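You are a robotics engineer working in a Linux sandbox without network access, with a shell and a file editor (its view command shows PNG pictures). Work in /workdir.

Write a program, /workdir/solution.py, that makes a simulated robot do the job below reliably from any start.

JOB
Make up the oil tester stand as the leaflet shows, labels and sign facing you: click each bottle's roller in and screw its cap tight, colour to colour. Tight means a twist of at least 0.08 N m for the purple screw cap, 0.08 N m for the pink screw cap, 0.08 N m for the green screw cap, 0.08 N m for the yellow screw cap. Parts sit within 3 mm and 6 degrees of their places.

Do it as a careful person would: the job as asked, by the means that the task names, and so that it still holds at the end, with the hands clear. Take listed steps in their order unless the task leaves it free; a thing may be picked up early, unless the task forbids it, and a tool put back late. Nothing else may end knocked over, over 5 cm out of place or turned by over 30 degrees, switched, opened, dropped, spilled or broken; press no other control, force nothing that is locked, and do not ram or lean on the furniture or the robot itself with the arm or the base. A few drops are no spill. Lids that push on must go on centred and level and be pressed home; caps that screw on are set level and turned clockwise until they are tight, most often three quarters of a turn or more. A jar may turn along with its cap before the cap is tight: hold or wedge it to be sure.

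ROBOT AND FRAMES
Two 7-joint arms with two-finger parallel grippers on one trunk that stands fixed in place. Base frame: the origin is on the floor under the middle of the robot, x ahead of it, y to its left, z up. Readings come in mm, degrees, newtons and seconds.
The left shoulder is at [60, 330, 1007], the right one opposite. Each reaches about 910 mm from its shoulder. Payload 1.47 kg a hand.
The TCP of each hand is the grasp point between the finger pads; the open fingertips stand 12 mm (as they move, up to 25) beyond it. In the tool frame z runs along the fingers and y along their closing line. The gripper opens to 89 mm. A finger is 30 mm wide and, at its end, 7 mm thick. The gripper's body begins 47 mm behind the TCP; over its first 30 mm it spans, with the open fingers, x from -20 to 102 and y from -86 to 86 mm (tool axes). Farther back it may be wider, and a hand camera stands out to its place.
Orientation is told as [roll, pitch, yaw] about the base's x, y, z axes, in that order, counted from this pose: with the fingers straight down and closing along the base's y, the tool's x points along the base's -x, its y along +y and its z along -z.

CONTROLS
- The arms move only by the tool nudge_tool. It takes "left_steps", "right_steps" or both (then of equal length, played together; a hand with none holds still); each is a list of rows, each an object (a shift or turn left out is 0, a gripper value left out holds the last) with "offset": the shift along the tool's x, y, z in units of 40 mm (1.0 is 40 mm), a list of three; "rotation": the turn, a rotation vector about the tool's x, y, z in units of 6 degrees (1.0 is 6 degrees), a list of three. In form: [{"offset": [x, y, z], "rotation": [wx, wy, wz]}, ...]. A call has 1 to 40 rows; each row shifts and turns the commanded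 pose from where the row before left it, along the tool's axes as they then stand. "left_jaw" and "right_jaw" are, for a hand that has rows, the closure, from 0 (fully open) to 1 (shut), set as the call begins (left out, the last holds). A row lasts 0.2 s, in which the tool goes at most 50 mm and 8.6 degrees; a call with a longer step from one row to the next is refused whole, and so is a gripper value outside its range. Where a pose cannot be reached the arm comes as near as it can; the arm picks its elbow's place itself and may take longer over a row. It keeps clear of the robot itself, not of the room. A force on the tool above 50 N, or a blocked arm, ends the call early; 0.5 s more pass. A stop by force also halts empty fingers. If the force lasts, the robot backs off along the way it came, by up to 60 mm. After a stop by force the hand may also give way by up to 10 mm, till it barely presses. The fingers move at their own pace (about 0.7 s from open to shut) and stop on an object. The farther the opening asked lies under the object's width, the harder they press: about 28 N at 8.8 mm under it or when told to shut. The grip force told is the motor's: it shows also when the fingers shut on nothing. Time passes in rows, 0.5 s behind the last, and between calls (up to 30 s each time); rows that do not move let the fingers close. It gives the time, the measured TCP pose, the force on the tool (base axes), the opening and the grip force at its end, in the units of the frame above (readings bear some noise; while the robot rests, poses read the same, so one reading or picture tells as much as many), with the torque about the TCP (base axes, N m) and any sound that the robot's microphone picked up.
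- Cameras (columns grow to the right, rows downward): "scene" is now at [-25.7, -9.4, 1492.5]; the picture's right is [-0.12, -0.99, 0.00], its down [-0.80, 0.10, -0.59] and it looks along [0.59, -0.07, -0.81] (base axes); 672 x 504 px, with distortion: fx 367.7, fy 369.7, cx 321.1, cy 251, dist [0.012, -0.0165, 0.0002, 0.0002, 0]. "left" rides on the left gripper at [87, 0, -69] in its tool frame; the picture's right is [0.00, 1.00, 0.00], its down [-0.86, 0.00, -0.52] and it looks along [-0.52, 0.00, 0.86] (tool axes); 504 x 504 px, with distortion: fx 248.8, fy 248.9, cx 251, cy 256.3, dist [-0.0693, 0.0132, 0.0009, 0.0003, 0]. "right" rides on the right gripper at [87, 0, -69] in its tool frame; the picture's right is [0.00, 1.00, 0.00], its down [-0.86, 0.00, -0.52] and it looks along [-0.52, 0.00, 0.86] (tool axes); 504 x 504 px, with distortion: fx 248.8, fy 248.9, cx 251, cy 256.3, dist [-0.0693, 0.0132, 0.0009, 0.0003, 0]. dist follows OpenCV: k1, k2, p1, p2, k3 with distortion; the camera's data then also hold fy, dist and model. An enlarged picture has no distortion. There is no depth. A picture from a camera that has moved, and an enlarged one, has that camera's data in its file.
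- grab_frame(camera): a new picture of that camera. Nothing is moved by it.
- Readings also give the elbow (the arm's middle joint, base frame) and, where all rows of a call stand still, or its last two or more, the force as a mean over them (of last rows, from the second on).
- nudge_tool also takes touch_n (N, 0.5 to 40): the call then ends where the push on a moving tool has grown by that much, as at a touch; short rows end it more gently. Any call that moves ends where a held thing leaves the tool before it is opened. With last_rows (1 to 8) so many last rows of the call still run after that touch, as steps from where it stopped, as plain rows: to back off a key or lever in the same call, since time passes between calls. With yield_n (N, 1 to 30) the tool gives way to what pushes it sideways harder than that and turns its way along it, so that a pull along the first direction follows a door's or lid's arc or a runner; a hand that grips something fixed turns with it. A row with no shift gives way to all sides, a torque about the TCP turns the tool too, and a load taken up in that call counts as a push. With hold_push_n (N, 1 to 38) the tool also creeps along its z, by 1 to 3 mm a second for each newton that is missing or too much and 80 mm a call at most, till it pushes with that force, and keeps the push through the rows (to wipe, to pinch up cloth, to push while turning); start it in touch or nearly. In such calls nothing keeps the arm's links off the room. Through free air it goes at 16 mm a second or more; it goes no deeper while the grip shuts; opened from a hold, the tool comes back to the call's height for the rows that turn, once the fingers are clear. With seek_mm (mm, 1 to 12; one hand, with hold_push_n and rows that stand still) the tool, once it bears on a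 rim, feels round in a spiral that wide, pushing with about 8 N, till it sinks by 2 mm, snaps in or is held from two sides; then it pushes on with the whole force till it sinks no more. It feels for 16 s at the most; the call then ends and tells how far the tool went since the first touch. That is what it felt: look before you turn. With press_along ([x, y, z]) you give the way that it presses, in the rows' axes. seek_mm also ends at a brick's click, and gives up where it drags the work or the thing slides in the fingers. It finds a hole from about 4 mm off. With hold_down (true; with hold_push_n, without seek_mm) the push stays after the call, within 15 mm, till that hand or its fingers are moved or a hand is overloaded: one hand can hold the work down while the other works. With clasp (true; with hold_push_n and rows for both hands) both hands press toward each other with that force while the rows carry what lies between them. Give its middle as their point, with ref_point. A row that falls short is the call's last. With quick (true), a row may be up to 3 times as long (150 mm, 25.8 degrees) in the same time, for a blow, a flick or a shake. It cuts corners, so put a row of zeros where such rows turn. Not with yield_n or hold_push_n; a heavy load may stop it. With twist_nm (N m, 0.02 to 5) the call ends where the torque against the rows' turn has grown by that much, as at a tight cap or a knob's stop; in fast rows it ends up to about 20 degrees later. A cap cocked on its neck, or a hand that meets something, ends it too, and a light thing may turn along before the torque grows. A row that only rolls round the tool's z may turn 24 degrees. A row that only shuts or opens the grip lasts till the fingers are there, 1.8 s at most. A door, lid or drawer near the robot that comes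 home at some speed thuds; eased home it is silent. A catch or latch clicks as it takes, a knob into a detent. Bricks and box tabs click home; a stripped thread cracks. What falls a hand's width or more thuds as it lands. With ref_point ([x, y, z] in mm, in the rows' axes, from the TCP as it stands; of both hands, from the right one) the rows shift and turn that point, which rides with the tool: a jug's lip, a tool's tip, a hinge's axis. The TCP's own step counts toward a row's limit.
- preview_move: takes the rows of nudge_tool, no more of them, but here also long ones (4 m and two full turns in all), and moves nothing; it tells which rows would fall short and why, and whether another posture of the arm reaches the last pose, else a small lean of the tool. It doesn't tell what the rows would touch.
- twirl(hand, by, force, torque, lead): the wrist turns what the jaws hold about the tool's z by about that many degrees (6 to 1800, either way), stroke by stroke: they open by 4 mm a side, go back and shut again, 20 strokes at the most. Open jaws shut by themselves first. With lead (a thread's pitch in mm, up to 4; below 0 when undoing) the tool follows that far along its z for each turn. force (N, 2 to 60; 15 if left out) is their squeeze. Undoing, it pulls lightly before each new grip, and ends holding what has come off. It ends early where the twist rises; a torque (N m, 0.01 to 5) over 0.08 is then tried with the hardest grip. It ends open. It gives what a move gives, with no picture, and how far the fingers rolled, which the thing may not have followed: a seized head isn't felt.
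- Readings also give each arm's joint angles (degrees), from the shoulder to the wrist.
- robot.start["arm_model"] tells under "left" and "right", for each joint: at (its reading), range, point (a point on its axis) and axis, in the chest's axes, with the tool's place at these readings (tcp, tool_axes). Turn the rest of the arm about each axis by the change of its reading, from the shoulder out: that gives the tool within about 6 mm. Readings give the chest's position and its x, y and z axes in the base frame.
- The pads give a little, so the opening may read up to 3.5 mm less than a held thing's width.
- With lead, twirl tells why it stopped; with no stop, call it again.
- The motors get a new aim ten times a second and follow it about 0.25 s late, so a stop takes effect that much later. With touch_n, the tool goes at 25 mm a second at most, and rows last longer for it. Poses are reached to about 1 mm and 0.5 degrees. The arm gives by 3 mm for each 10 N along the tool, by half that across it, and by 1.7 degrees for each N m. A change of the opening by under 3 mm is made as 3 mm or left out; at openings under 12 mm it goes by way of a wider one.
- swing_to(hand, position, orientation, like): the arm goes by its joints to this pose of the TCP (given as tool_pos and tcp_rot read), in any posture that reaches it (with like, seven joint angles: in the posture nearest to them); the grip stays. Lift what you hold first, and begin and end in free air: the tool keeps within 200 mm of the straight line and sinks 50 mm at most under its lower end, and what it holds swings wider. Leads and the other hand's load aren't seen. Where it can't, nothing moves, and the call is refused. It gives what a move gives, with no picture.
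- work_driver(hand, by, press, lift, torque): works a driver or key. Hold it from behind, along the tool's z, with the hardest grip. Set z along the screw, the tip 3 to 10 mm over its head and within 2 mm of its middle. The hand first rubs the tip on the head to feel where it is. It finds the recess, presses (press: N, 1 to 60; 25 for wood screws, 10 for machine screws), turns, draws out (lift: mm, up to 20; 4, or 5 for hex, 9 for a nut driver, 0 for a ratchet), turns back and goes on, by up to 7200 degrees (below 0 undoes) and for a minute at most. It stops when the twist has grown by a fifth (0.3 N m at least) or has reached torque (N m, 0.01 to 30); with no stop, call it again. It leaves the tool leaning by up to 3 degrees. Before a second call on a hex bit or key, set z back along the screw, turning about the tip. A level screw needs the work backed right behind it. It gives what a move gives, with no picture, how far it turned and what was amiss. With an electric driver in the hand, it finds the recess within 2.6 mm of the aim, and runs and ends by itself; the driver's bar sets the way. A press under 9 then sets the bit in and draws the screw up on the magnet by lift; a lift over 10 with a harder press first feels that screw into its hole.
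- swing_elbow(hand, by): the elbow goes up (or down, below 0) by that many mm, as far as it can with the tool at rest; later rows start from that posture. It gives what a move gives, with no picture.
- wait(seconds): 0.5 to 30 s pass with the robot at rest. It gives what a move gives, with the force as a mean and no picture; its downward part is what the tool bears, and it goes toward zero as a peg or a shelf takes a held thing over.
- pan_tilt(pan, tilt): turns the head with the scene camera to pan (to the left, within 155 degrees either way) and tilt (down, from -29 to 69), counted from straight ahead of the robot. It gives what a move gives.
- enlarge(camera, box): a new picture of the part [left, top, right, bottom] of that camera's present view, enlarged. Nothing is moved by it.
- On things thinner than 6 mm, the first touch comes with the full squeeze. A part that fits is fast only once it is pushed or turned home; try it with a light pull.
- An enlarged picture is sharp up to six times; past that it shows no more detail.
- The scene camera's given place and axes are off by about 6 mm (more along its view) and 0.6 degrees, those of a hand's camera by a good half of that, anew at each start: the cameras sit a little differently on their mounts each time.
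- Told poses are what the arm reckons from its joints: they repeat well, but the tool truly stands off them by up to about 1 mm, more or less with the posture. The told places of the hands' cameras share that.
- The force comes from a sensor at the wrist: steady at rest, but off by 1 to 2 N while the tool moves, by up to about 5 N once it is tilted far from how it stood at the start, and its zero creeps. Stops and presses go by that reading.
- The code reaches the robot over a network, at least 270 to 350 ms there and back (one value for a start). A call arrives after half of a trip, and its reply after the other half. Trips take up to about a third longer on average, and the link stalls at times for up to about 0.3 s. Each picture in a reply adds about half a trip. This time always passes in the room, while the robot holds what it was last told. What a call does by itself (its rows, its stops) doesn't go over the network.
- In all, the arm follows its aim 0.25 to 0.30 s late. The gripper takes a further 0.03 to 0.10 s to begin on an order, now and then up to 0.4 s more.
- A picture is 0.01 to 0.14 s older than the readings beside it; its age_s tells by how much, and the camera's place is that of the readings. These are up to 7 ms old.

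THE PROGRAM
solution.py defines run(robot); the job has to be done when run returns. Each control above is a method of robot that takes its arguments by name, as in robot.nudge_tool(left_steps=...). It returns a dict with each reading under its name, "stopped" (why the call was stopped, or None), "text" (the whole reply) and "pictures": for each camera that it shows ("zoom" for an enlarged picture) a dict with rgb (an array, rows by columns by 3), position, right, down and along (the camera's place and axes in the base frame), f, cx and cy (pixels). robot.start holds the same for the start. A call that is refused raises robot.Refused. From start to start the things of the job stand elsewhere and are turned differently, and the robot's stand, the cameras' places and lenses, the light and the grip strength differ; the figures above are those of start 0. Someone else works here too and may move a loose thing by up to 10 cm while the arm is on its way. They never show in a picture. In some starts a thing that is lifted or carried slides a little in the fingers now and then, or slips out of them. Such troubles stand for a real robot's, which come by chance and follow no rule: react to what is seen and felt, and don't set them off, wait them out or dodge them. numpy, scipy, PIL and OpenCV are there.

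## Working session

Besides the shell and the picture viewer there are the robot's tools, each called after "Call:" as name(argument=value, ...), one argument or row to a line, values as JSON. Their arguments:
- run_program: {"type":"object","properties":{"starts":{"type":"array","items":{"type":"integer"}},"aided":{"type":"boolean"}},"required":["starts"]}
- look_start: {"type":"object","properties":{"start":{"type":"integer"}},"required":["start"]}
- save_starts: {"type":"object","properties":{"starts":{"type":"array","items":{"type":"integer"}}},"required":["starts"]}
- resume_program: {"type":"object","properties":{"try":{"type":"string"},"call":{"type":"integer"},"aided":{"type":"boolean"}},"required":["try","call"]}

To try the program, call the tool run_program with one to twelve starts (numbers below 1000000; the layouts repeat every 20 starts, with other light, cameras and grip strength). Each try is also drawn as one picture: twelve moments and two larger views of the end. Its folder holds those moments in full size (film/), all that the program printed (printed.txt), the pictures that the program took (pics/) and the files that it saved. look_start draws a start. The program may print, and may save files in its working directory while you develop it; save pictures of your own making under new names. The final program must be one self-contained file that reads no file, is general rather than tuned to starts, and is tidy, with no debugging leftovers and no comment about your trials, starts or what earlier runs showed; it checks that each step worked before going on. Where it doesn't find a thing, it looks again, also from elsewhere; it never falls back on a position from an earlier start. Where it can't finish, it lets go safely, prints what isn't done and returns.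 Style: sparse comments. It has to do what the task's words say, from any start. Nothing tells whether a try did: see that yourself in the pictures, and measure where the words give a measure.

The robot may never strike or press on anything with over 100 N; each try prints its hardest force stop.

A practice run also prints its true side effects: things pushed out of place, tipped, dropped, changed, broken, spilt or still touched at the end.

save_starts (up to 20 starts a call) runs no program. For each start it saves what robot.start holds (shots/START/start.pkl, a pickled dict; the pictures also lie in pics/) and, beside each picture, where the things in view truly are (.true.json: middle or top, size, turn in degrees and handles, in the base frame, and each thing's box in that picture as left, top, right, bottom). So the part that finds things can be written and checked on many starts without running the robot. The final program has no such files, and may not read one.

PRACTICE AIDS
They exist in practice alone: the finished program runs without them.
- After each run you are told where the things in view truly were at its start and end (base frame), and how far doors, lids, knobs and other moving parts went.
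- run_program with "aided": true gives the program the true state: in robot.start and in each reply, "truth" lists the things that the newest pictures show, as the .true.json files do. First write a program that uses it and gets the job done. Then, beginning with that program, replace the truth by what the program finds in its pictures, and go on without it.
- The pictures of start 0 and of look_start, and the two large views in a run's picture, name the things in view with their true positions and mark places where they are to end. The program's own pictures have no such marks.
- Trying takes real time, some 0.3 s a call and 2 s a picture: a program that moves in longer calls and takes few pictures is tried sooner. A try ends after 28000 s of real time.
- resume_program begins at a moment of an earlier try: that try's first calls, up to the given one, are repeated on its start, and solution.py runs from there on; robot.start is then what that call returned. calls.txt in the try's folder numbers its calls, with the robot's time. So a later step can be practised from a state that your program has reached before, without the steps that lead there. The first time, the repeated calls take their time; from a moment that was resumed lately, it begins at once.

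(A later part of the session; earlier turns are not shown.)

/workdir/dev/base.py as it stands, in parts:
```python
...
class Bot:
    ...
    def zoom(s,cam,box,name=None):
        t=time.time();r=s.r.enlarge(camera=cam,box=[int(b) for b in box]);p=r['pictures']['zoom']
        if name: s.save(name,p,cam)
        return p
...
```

View /workdir/runs/047_start80/film.png

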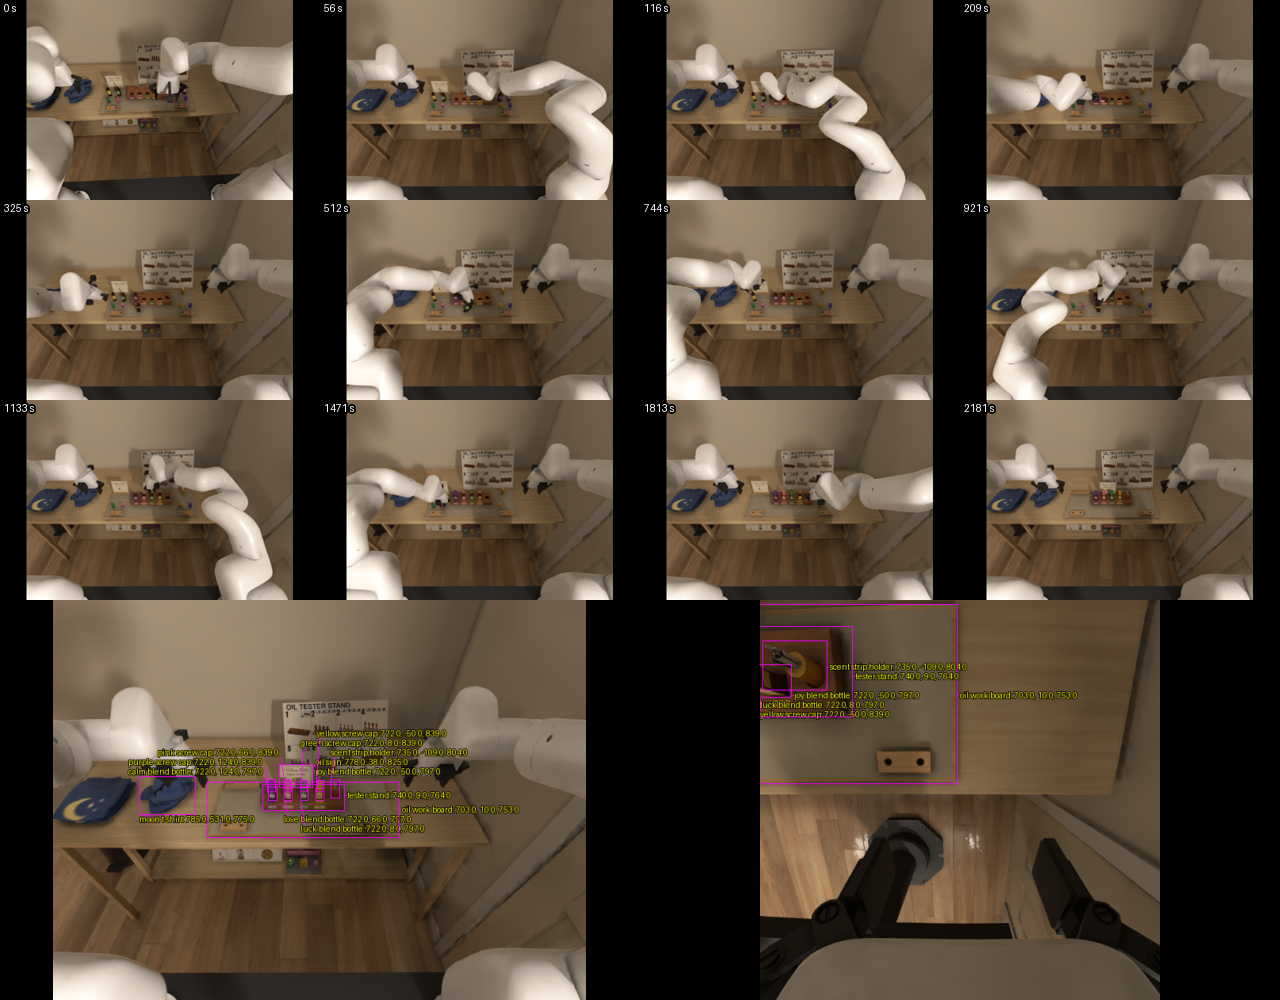

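```bash
cd /workdir && ./build.sh && cat src/5_arm.py && sed -n 1,30p src/1_geometry.py && ls runs/047_start80/film start0/pics pics | head -50
```

```text
1583 solution.py


# ---------------------------------------------------------------- the arms

class Setback(Exception):
    """A step went wrong; a new attempt may mend it."""


FINGERS_DOWN = np.diag([-1.0, 1.0, -1.0])
CAMERA_AHEAD = turn("z", 180) @ FINGERS_DOWN
HOME_POSTURE = vec(0, 0, 0, 115, 0, 45, 0)
FULL_WIDTH = 88.9
MAX_STRETCH = 634
CAMERA_DOWN = 31        # the tilt at which a hand's camera looks straight down


def lean(yaw, tilt, bank=0):
    """Tool axes with the camera on the side of the heading yaw and the fingers tilted toward it."""
    return turn("ZXY", (yaw, bank, -tilt)) @ CAMERA_AHEAD


def angles_of(R):
    yaw, bank, tilt = Rotation.from_matrix(R @ CAMERA_AHEAD.T).as_euler("ZXY", degrees=True)
    return vec(yaw, -tilt, bank)


def hand_boxes(width):
    """The hand as boxes: lower and upper corners in (tool x, |tool y|, tool z)."""
    h, tip = width / 2, fingertip(width)
    return np.array([[(-15, h, tip - 38), (15, h + 7, tip)],
                     [(-10, h, tip - 38), (10, h + 14, tip - 9)],
                     [(-12, h, tip - 50), (12, h + 24, tip - 36)],
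                     [(-18, 0, tip - 90), (18, h + 38, tip - 50)],
                     [(-20, 0, -77), (102, 45, -47)],
                     [(-42, 0, -300), (102, 55, -77)]])


def hand_points(width):
    half = np.vstack([block(*box.T, 35) for box in hand_boxes(width)])
    return np.vstack([half, half * (1, -1, 1)])


def clearance(tool, width, obstacles, ground):
    """The least gap to the obstacles of a hand that comes straight down to this pose."""
    if tool(hand_points(width))[:, 2].min() < ground + 1:
        return -1
    boxes = hand_boxes(width)
    near = obstacles[norm(obstacles - tool.p) < 320]
    points = tool.inverse()(np.vstack([near - height * UP for height in (0, 8, 16, 28, 44, 65, 90)]))
    points[:, 1] = abs(points[:, 1])
    return norm(np.maximum(np.maximum(boxes[:, :1] - points, points - boxes[:, 1:]), 0)).min(initial=100)


class Arm:
    """Moves are told for the point ref of the tool and with the angles of lean()."""

    def __init__(self, robot, hand):
        self.robot, self.hand, self.readings = robot, hand, robot.start
        self.side = 1 if hand == "left" else -1
        self.shoulder = vec(60, 330 * self.side, 1007)
        self.home = vec(560, 330 * self.side, 1000)
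        self.ref = np.zeros(3)
        self.heard = ""
        self.lens = View(robot.start["pictures"][hand])
        self.mount = self.tool.inverse() @ self.lens.eye
        self.correction, self.balance = Pose(), 1.0
        self.sync()

    @property
    def tool(self):
        rpy = self.readings[f"{self.hand}_tcp_rot"]
        return Pose(self.readings[f"{self.hand}_tool_pos"], turn("xyz", rpy) @ FINGERS_DOWN)

    @property
    def width(self):
        return self.readings[f"{self.hand}_gripper_width"]

    @property
    def force(self):
        return vec(*self.readings[f"{self.hand}_force"])

    @property
    def point(self):
        """Where the ref point is meant to be."""
        return self.tcp + lean(*self.angles) @ self.ref

    @property
    def reached(self):
        return self.tool(self.ref)

    @property
    def parked(self):
        return norm(self.tcp - self.home) < 5

    def sync(self):
        self.sent = self.tool
        self.tcp, self.angles = self.sent.p, angles_of(self.sent.R)

    def stretch(self, tool):
        """Distance from shoulder to wrist that a tool pose needs; the arm ends at about 645."""
        span = tool(-247 * UP) - self.shoulder
        along = span @ tool.R[:, 2]
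        return np.hypot(along, np.sqrt(span @ span - along ** 2) - 76)

    def can_work_at(self, tool):
        return self.stretch(tool) < MAX_STRETCH and self.stretch(tool.shifted(50 * UP)) < MAX_STRETCH + 8

    def row(self, tcp, angles):
        # The robot rounds each row, so the remainder is carried into the next.
        offset = np.round(self.sent.inverse()(tcp), 1)
        rotation = np.round(spin_of(self.sent.R.T @ lean(*angles)), 1)
        self.sent = self.sent @ Pose(offset, spin(rotation))
        return {"offset": (offset / 40).tolist(), "rotation": (rotation / 6).tolist()}

    def push(self, *way, width=None, step=35.0, swing=7.0, rest=0, **stops):
        """Follow (point, angles) pairs, where None keeps either; true if a touch or twist ended it."""
        point, angles = self.point, self.angles
        path = []
        for to_point, to_angles in way:
            to_point = point if to_point is None else to_point
            to_angles = angles if to_angles is None else np.r_[to_angles, 0][:3]
            n = int(np.ceil(max(norm(to_point - point) / step, norm(to_angles - angles) / swing, 1)))
            path += zip(np.linspace(point, to_point, n + 1)[1:], np.linspace(angles, to_angles, n + 1)[1:])
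            point, angles = to_point, to_angles
        path = [(p - lean(*a) @ self.ref, a) for p, a in path + [(point, angles)] * rest]
        jaw = {} if width is None else {f"{self.hand}_jaw": float(np.clip(1 - width / FULL_WIDTH, 0, 1))}
        for first in range(0, len(path), 40):
            piece, origin = path[first:first + 40], self.tcp
            rows = [self.row(*pose) for pose in piece]
            try:
                self.readings = self.robot.nudge_tool(**{f"{self.hand}_steps": rows}, **jaw, **stops)
            except self.robot.Refused as refusal:
                self.sync()
                raise Setback(f"a move was refused: {refusal}")
            self.heard += str(self.readings.get("heard") or "")
            self.tcp, self.angles = piece[-1]
            stop = self.readings["stopped"]
            if stop:
                travel, angles = self.tcp - origin, self.angles
                self.sync()
                if "row's line" in stop:
                    self.tcp, self.angles = origin + travel * ((self.tcp - origin) @ travel) / (travel @ travel), angles
                    self.sent = Pose(self.tcp, lean(*angles))
                elif "torque grew" not in stop:
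                    raise Setback(stop)
                return True
        return False

    def move(self, *way, **options):
        """Like push, through free air, and sure to have arrived."""
        self.push(*way, rest=1, **options)
        goal = self.point, self.angles
        for again in (True, False):
            if norm(self.reached - goal[0]) < 4 and norm(wrap(angles_of(self.tool.R) - goal[1])) < 3:
                return
            self.sync()
            if again:
                self.push(goal, rest=1)
        raise Setback(f"the {self.hand} arm can't reach")

    def settle(self, point):
        for _ in range(3):
            miss = point - self.reached
            if norm(miss[:2]) < 0.3 and abs(miss[2]) < 0.6:
                break
            self.push((self.point + miss, None), rest=1)

    def lower(self, depth, step, touch, axis=UP):
        """Go down by this much at most; true if a touch ended it."""
        return self.push((self.point - depth * axis, None), step=step, rest=1, touch_n=touch)

    def rise(self, height, **options):
        self.move((self.point + height * UP, None), **options)

    def set_width(self, width):
        self.push(width=width, rest=4)

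    def unfold(self):
        """Go to the home pose in the posture that the work is planned for, by stages if need be."""
        orientation = Rotation.from_matrix(lean(0, 15) @ FINGERS_DOWN).as_euler("xyz", degrees=True)
        for share in (1, 0.5, 1, 0.3, 0.5, 1):
            like = share * HOME_POSTURE + (1 - share) * vec(*self.readings[f"{self.hand}_joint angles"])
            with suppress(self.robot.Refused):
                self.readings = self.robot.swing_to(hand=self.hand, position=self.home.tolist(),
                                                    orientation=orientation.tolist(), like=like.tolist())
                if share == 1:
                    break
        self.sync()

    def park(self):
        """Go home; the elbow, which wanders as the arm works, is set right there."""
        self.ref = np.zeros(3)
        if not self.parked:
            self.push((raised(self.point, self.home[2] - 60), None), (self.home, (0, 15)), rest=1)
            self.unfold()

    def picture(self, box):
        reply = self.robot.enlarge(camera=self.hand, box=[int(b) for b in box])
        return View(reply["pictures"]["zoom"], self.correction, self.balance)

    def look(self, point, half):
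        """An enlarged picture that shows so many mm to each side of a point."""
        self.lens.eye = self.tool @ self.mount @ self.correction
        size = self.lens.rgb.shape[0]
        half = np.clip(half * self.lens.scale(point), size / 12, size / 2)
        centre = np.clip(self.lens.project(point), half, size - half)
        return self.picture([*(centre - half), *(centre + half)])

    def under_camera(self, point, angles):
        """Where the ref point is, at this point's height, when the camera is straight over it."""
        return point - (lean(*angles) @ (self.mount.p - self.ref)) * (1, 1, 0)

    def calibrate(self):
        """Find how the camera truly sits from the look of the fingers; true if that worked."""
        self.correction, pictures = Pose(), []
        for width in (FULL_WIDTH, 26.7):
            self.set_width(width)
            pictures += [(self.look(self.tool((5, k * (width / 2 + 6), 0)), 28), self.width, k) for k in (1, -1)]
        self.mount = self.tool.inverse() @ pictures[-1][0].eye
        self.correction, share = camera_correction(pictures, self.mount)
        return share > 0.7
"""Make up the oil tester stand: bottles, rollers, caps, scent strip holder, sign."""
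from collections import Counter
from contextlib import suppress
from dataclasses import dataclass, replace
from functools import cached_property
from itertools import product

import cv2
import numpy as np
from scipy.spatial.distance import cdist
from scipy.spatial.transform import Rotation

# Lengths are in mm, angles in degrees, forces in N.

# ---------------------------------------------------------------- geometry

UP = np.array([0.0, 0.0, 1.0])


def vec(*values):
    return np.array(values, float)


def norm(v):
    return np.linalg.norm(v, axis=-1)


def wrap(angle, period=360):
    return (angle + period / 2) % period - period / 2

pics:
a.png
b.png
m0.png
m1.png

runs/047_start80/film:
00_0s.png
01_56s.png
02_116s.png
03_209s.png
04_325s.png
05_512s.png
06_744s.png
07_921s.png
08_1133s.png
09_1471s.png
10_1813s.png
11_2181s.png

start0/pics:
000_left.json
000_left.png
000_right.json
000_right.png
000_scene.json
000_scene.png
```

```bash
cd /workdir && ls runs | head -12; for r in $(ls runs | head -4); do ls runs/$r/pics | head -20; done; cat start0/pics/000_scene.json | head -c 600; ls shots | head -3; ls shots/$(ls shots | head -1) shots/$(ls shots | head -1)/pics
```

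```text
002_start1
003_start0
004_start0
005_start0
006_start3
007_start0
007_start4
008_start0
008_start1
008_start2
008_start3
008_start4
000_left.json
000_left.png
000_right.json
000_right.png
000_scene.json
000_scene.png
000_left.json
000_left.png
000_right.json
000_right.png
000_scene.json
000_scene.png
001_zoom.json
001_zoom.png
002_zoom.json
002_zoom.png
003_zoom.json
003_zoom.png
004_zoom.json
004_zoom.png
005_zoom.json
005_zoom.png
006_zoom.json
006_zoom.png
007_zoom.json
007_zoom.png
000_left.json
000_left.png
000_right.json
000_right.png
000_scene.json
000_scene.png
003_left.json
003_left.png
004_zoom.json
004_zoom.png
000_left.json
000_left.png
000_right.json
000_right.png
000_scene.json
000_scene.png
009_zoom.json
009_zoom.png
010_zoom.json
010_zoom.png
011_zoom.json
011_zoom.png
014_zoom.json
014_zoom.png
015_zoom.json
015_zoom.png
016_zoom.json
016_zoom.png
018_zoom.json
018_zoom.png
{"position": [-25.7, -9.4, 1492.5], "right": [-0.1226, -0.9925, 0.0], "down": [-0.8002, 0.0989, -0.5915], "along": [0.587, -0.0725, -0.8063], "f": 367.7, "cx": 321.1, "cy": 251.0, "fy": 369.7, "dist": [0.012, -0.0165, 0.0002, 0.0002, 0], "model": "radial", "age_s": 0.031}0
1
10
shots/0:
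pics
start.pkl

shots/0/pics:
000_left.json
000_left.png
000_left.true.json
000_right.json
000_right.png
000_right.true.json
000_scene.json
000_scene.png
000_scene.true.json
```

```bash
cd /workdir && python3 - <<'E'
import cv2,glob,numpy as np
fs=sorted(glob.glob('runs/003_start0/pics/*zoom.png')+glob.glob('runs/004_start0/pics/*zoom.png')+glob.glob('runs/005_start0/pics/*zoom.png'))
print(fs)
ims=[cv2.resize(cv2.imread(f),(300,240)) for f in fs]
while len(ims)%5: ims.append(np.zeros_like(ims[0]))
cv2.imwrite('/tmp/a.png',np.vstack([np.hstack(ims[i:i+5]) for i in range(0,len(ims),5)]))
E
```

```text
['runs/003_start0/pics/001_zoom.png', 'runs/003_start0/pics/002_zoom.png', 'runs/003_start0/pics/003_zoom.png', 'runs/003_start0/pics/004_zoom.png', 'runs/003_start0/pics/005_zoom.png', 'runs/003_start0/pics/006_zoom.png', 'runs/003_start0/pics/007_zoom.png', 'runs/003_start0/pics/008_zoom.png', 'runs/004_start0/pics/004_zoom.png', 'runs/005_start0/pics/009_zoom.png', 'runs/005_start0/pics/010_zoom.png', 'runs/005_start0/pics/011_zoom.png', 'runs/005_start0/pics/014_zoom.png', 'runs/005_start0/pics/015_zoom.png', 'runs/005_start0/pics/016_zoom.png', 'runs/005_start0/pics/018_zoom.png', 'runs/005_start0/pics/019_zoom.png', 'runs/005_start0/pics/020_zoom.png', 'runs/005_start0/pics/023_zoom.png', 'runs/005_start0/pics/024_zoom.png', 'runs/005_start0/pics/025_zoom.png', 'runs/005_start0/pics/028_zoom.png', 'runs/005_start0/pics/029_zoom.png', 'runs/005_start0/pics/030_zoom.png', 'runs/005_start0/pics/034_zoom.png', 'runs/005_start0/pics/036_zoom.png', 'runs/005_start0/pics/039_zoom.png', 'runs/005_start0/pics/041_zoom.png', 'runs/005_start0/pics/044_zoom.png']
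```

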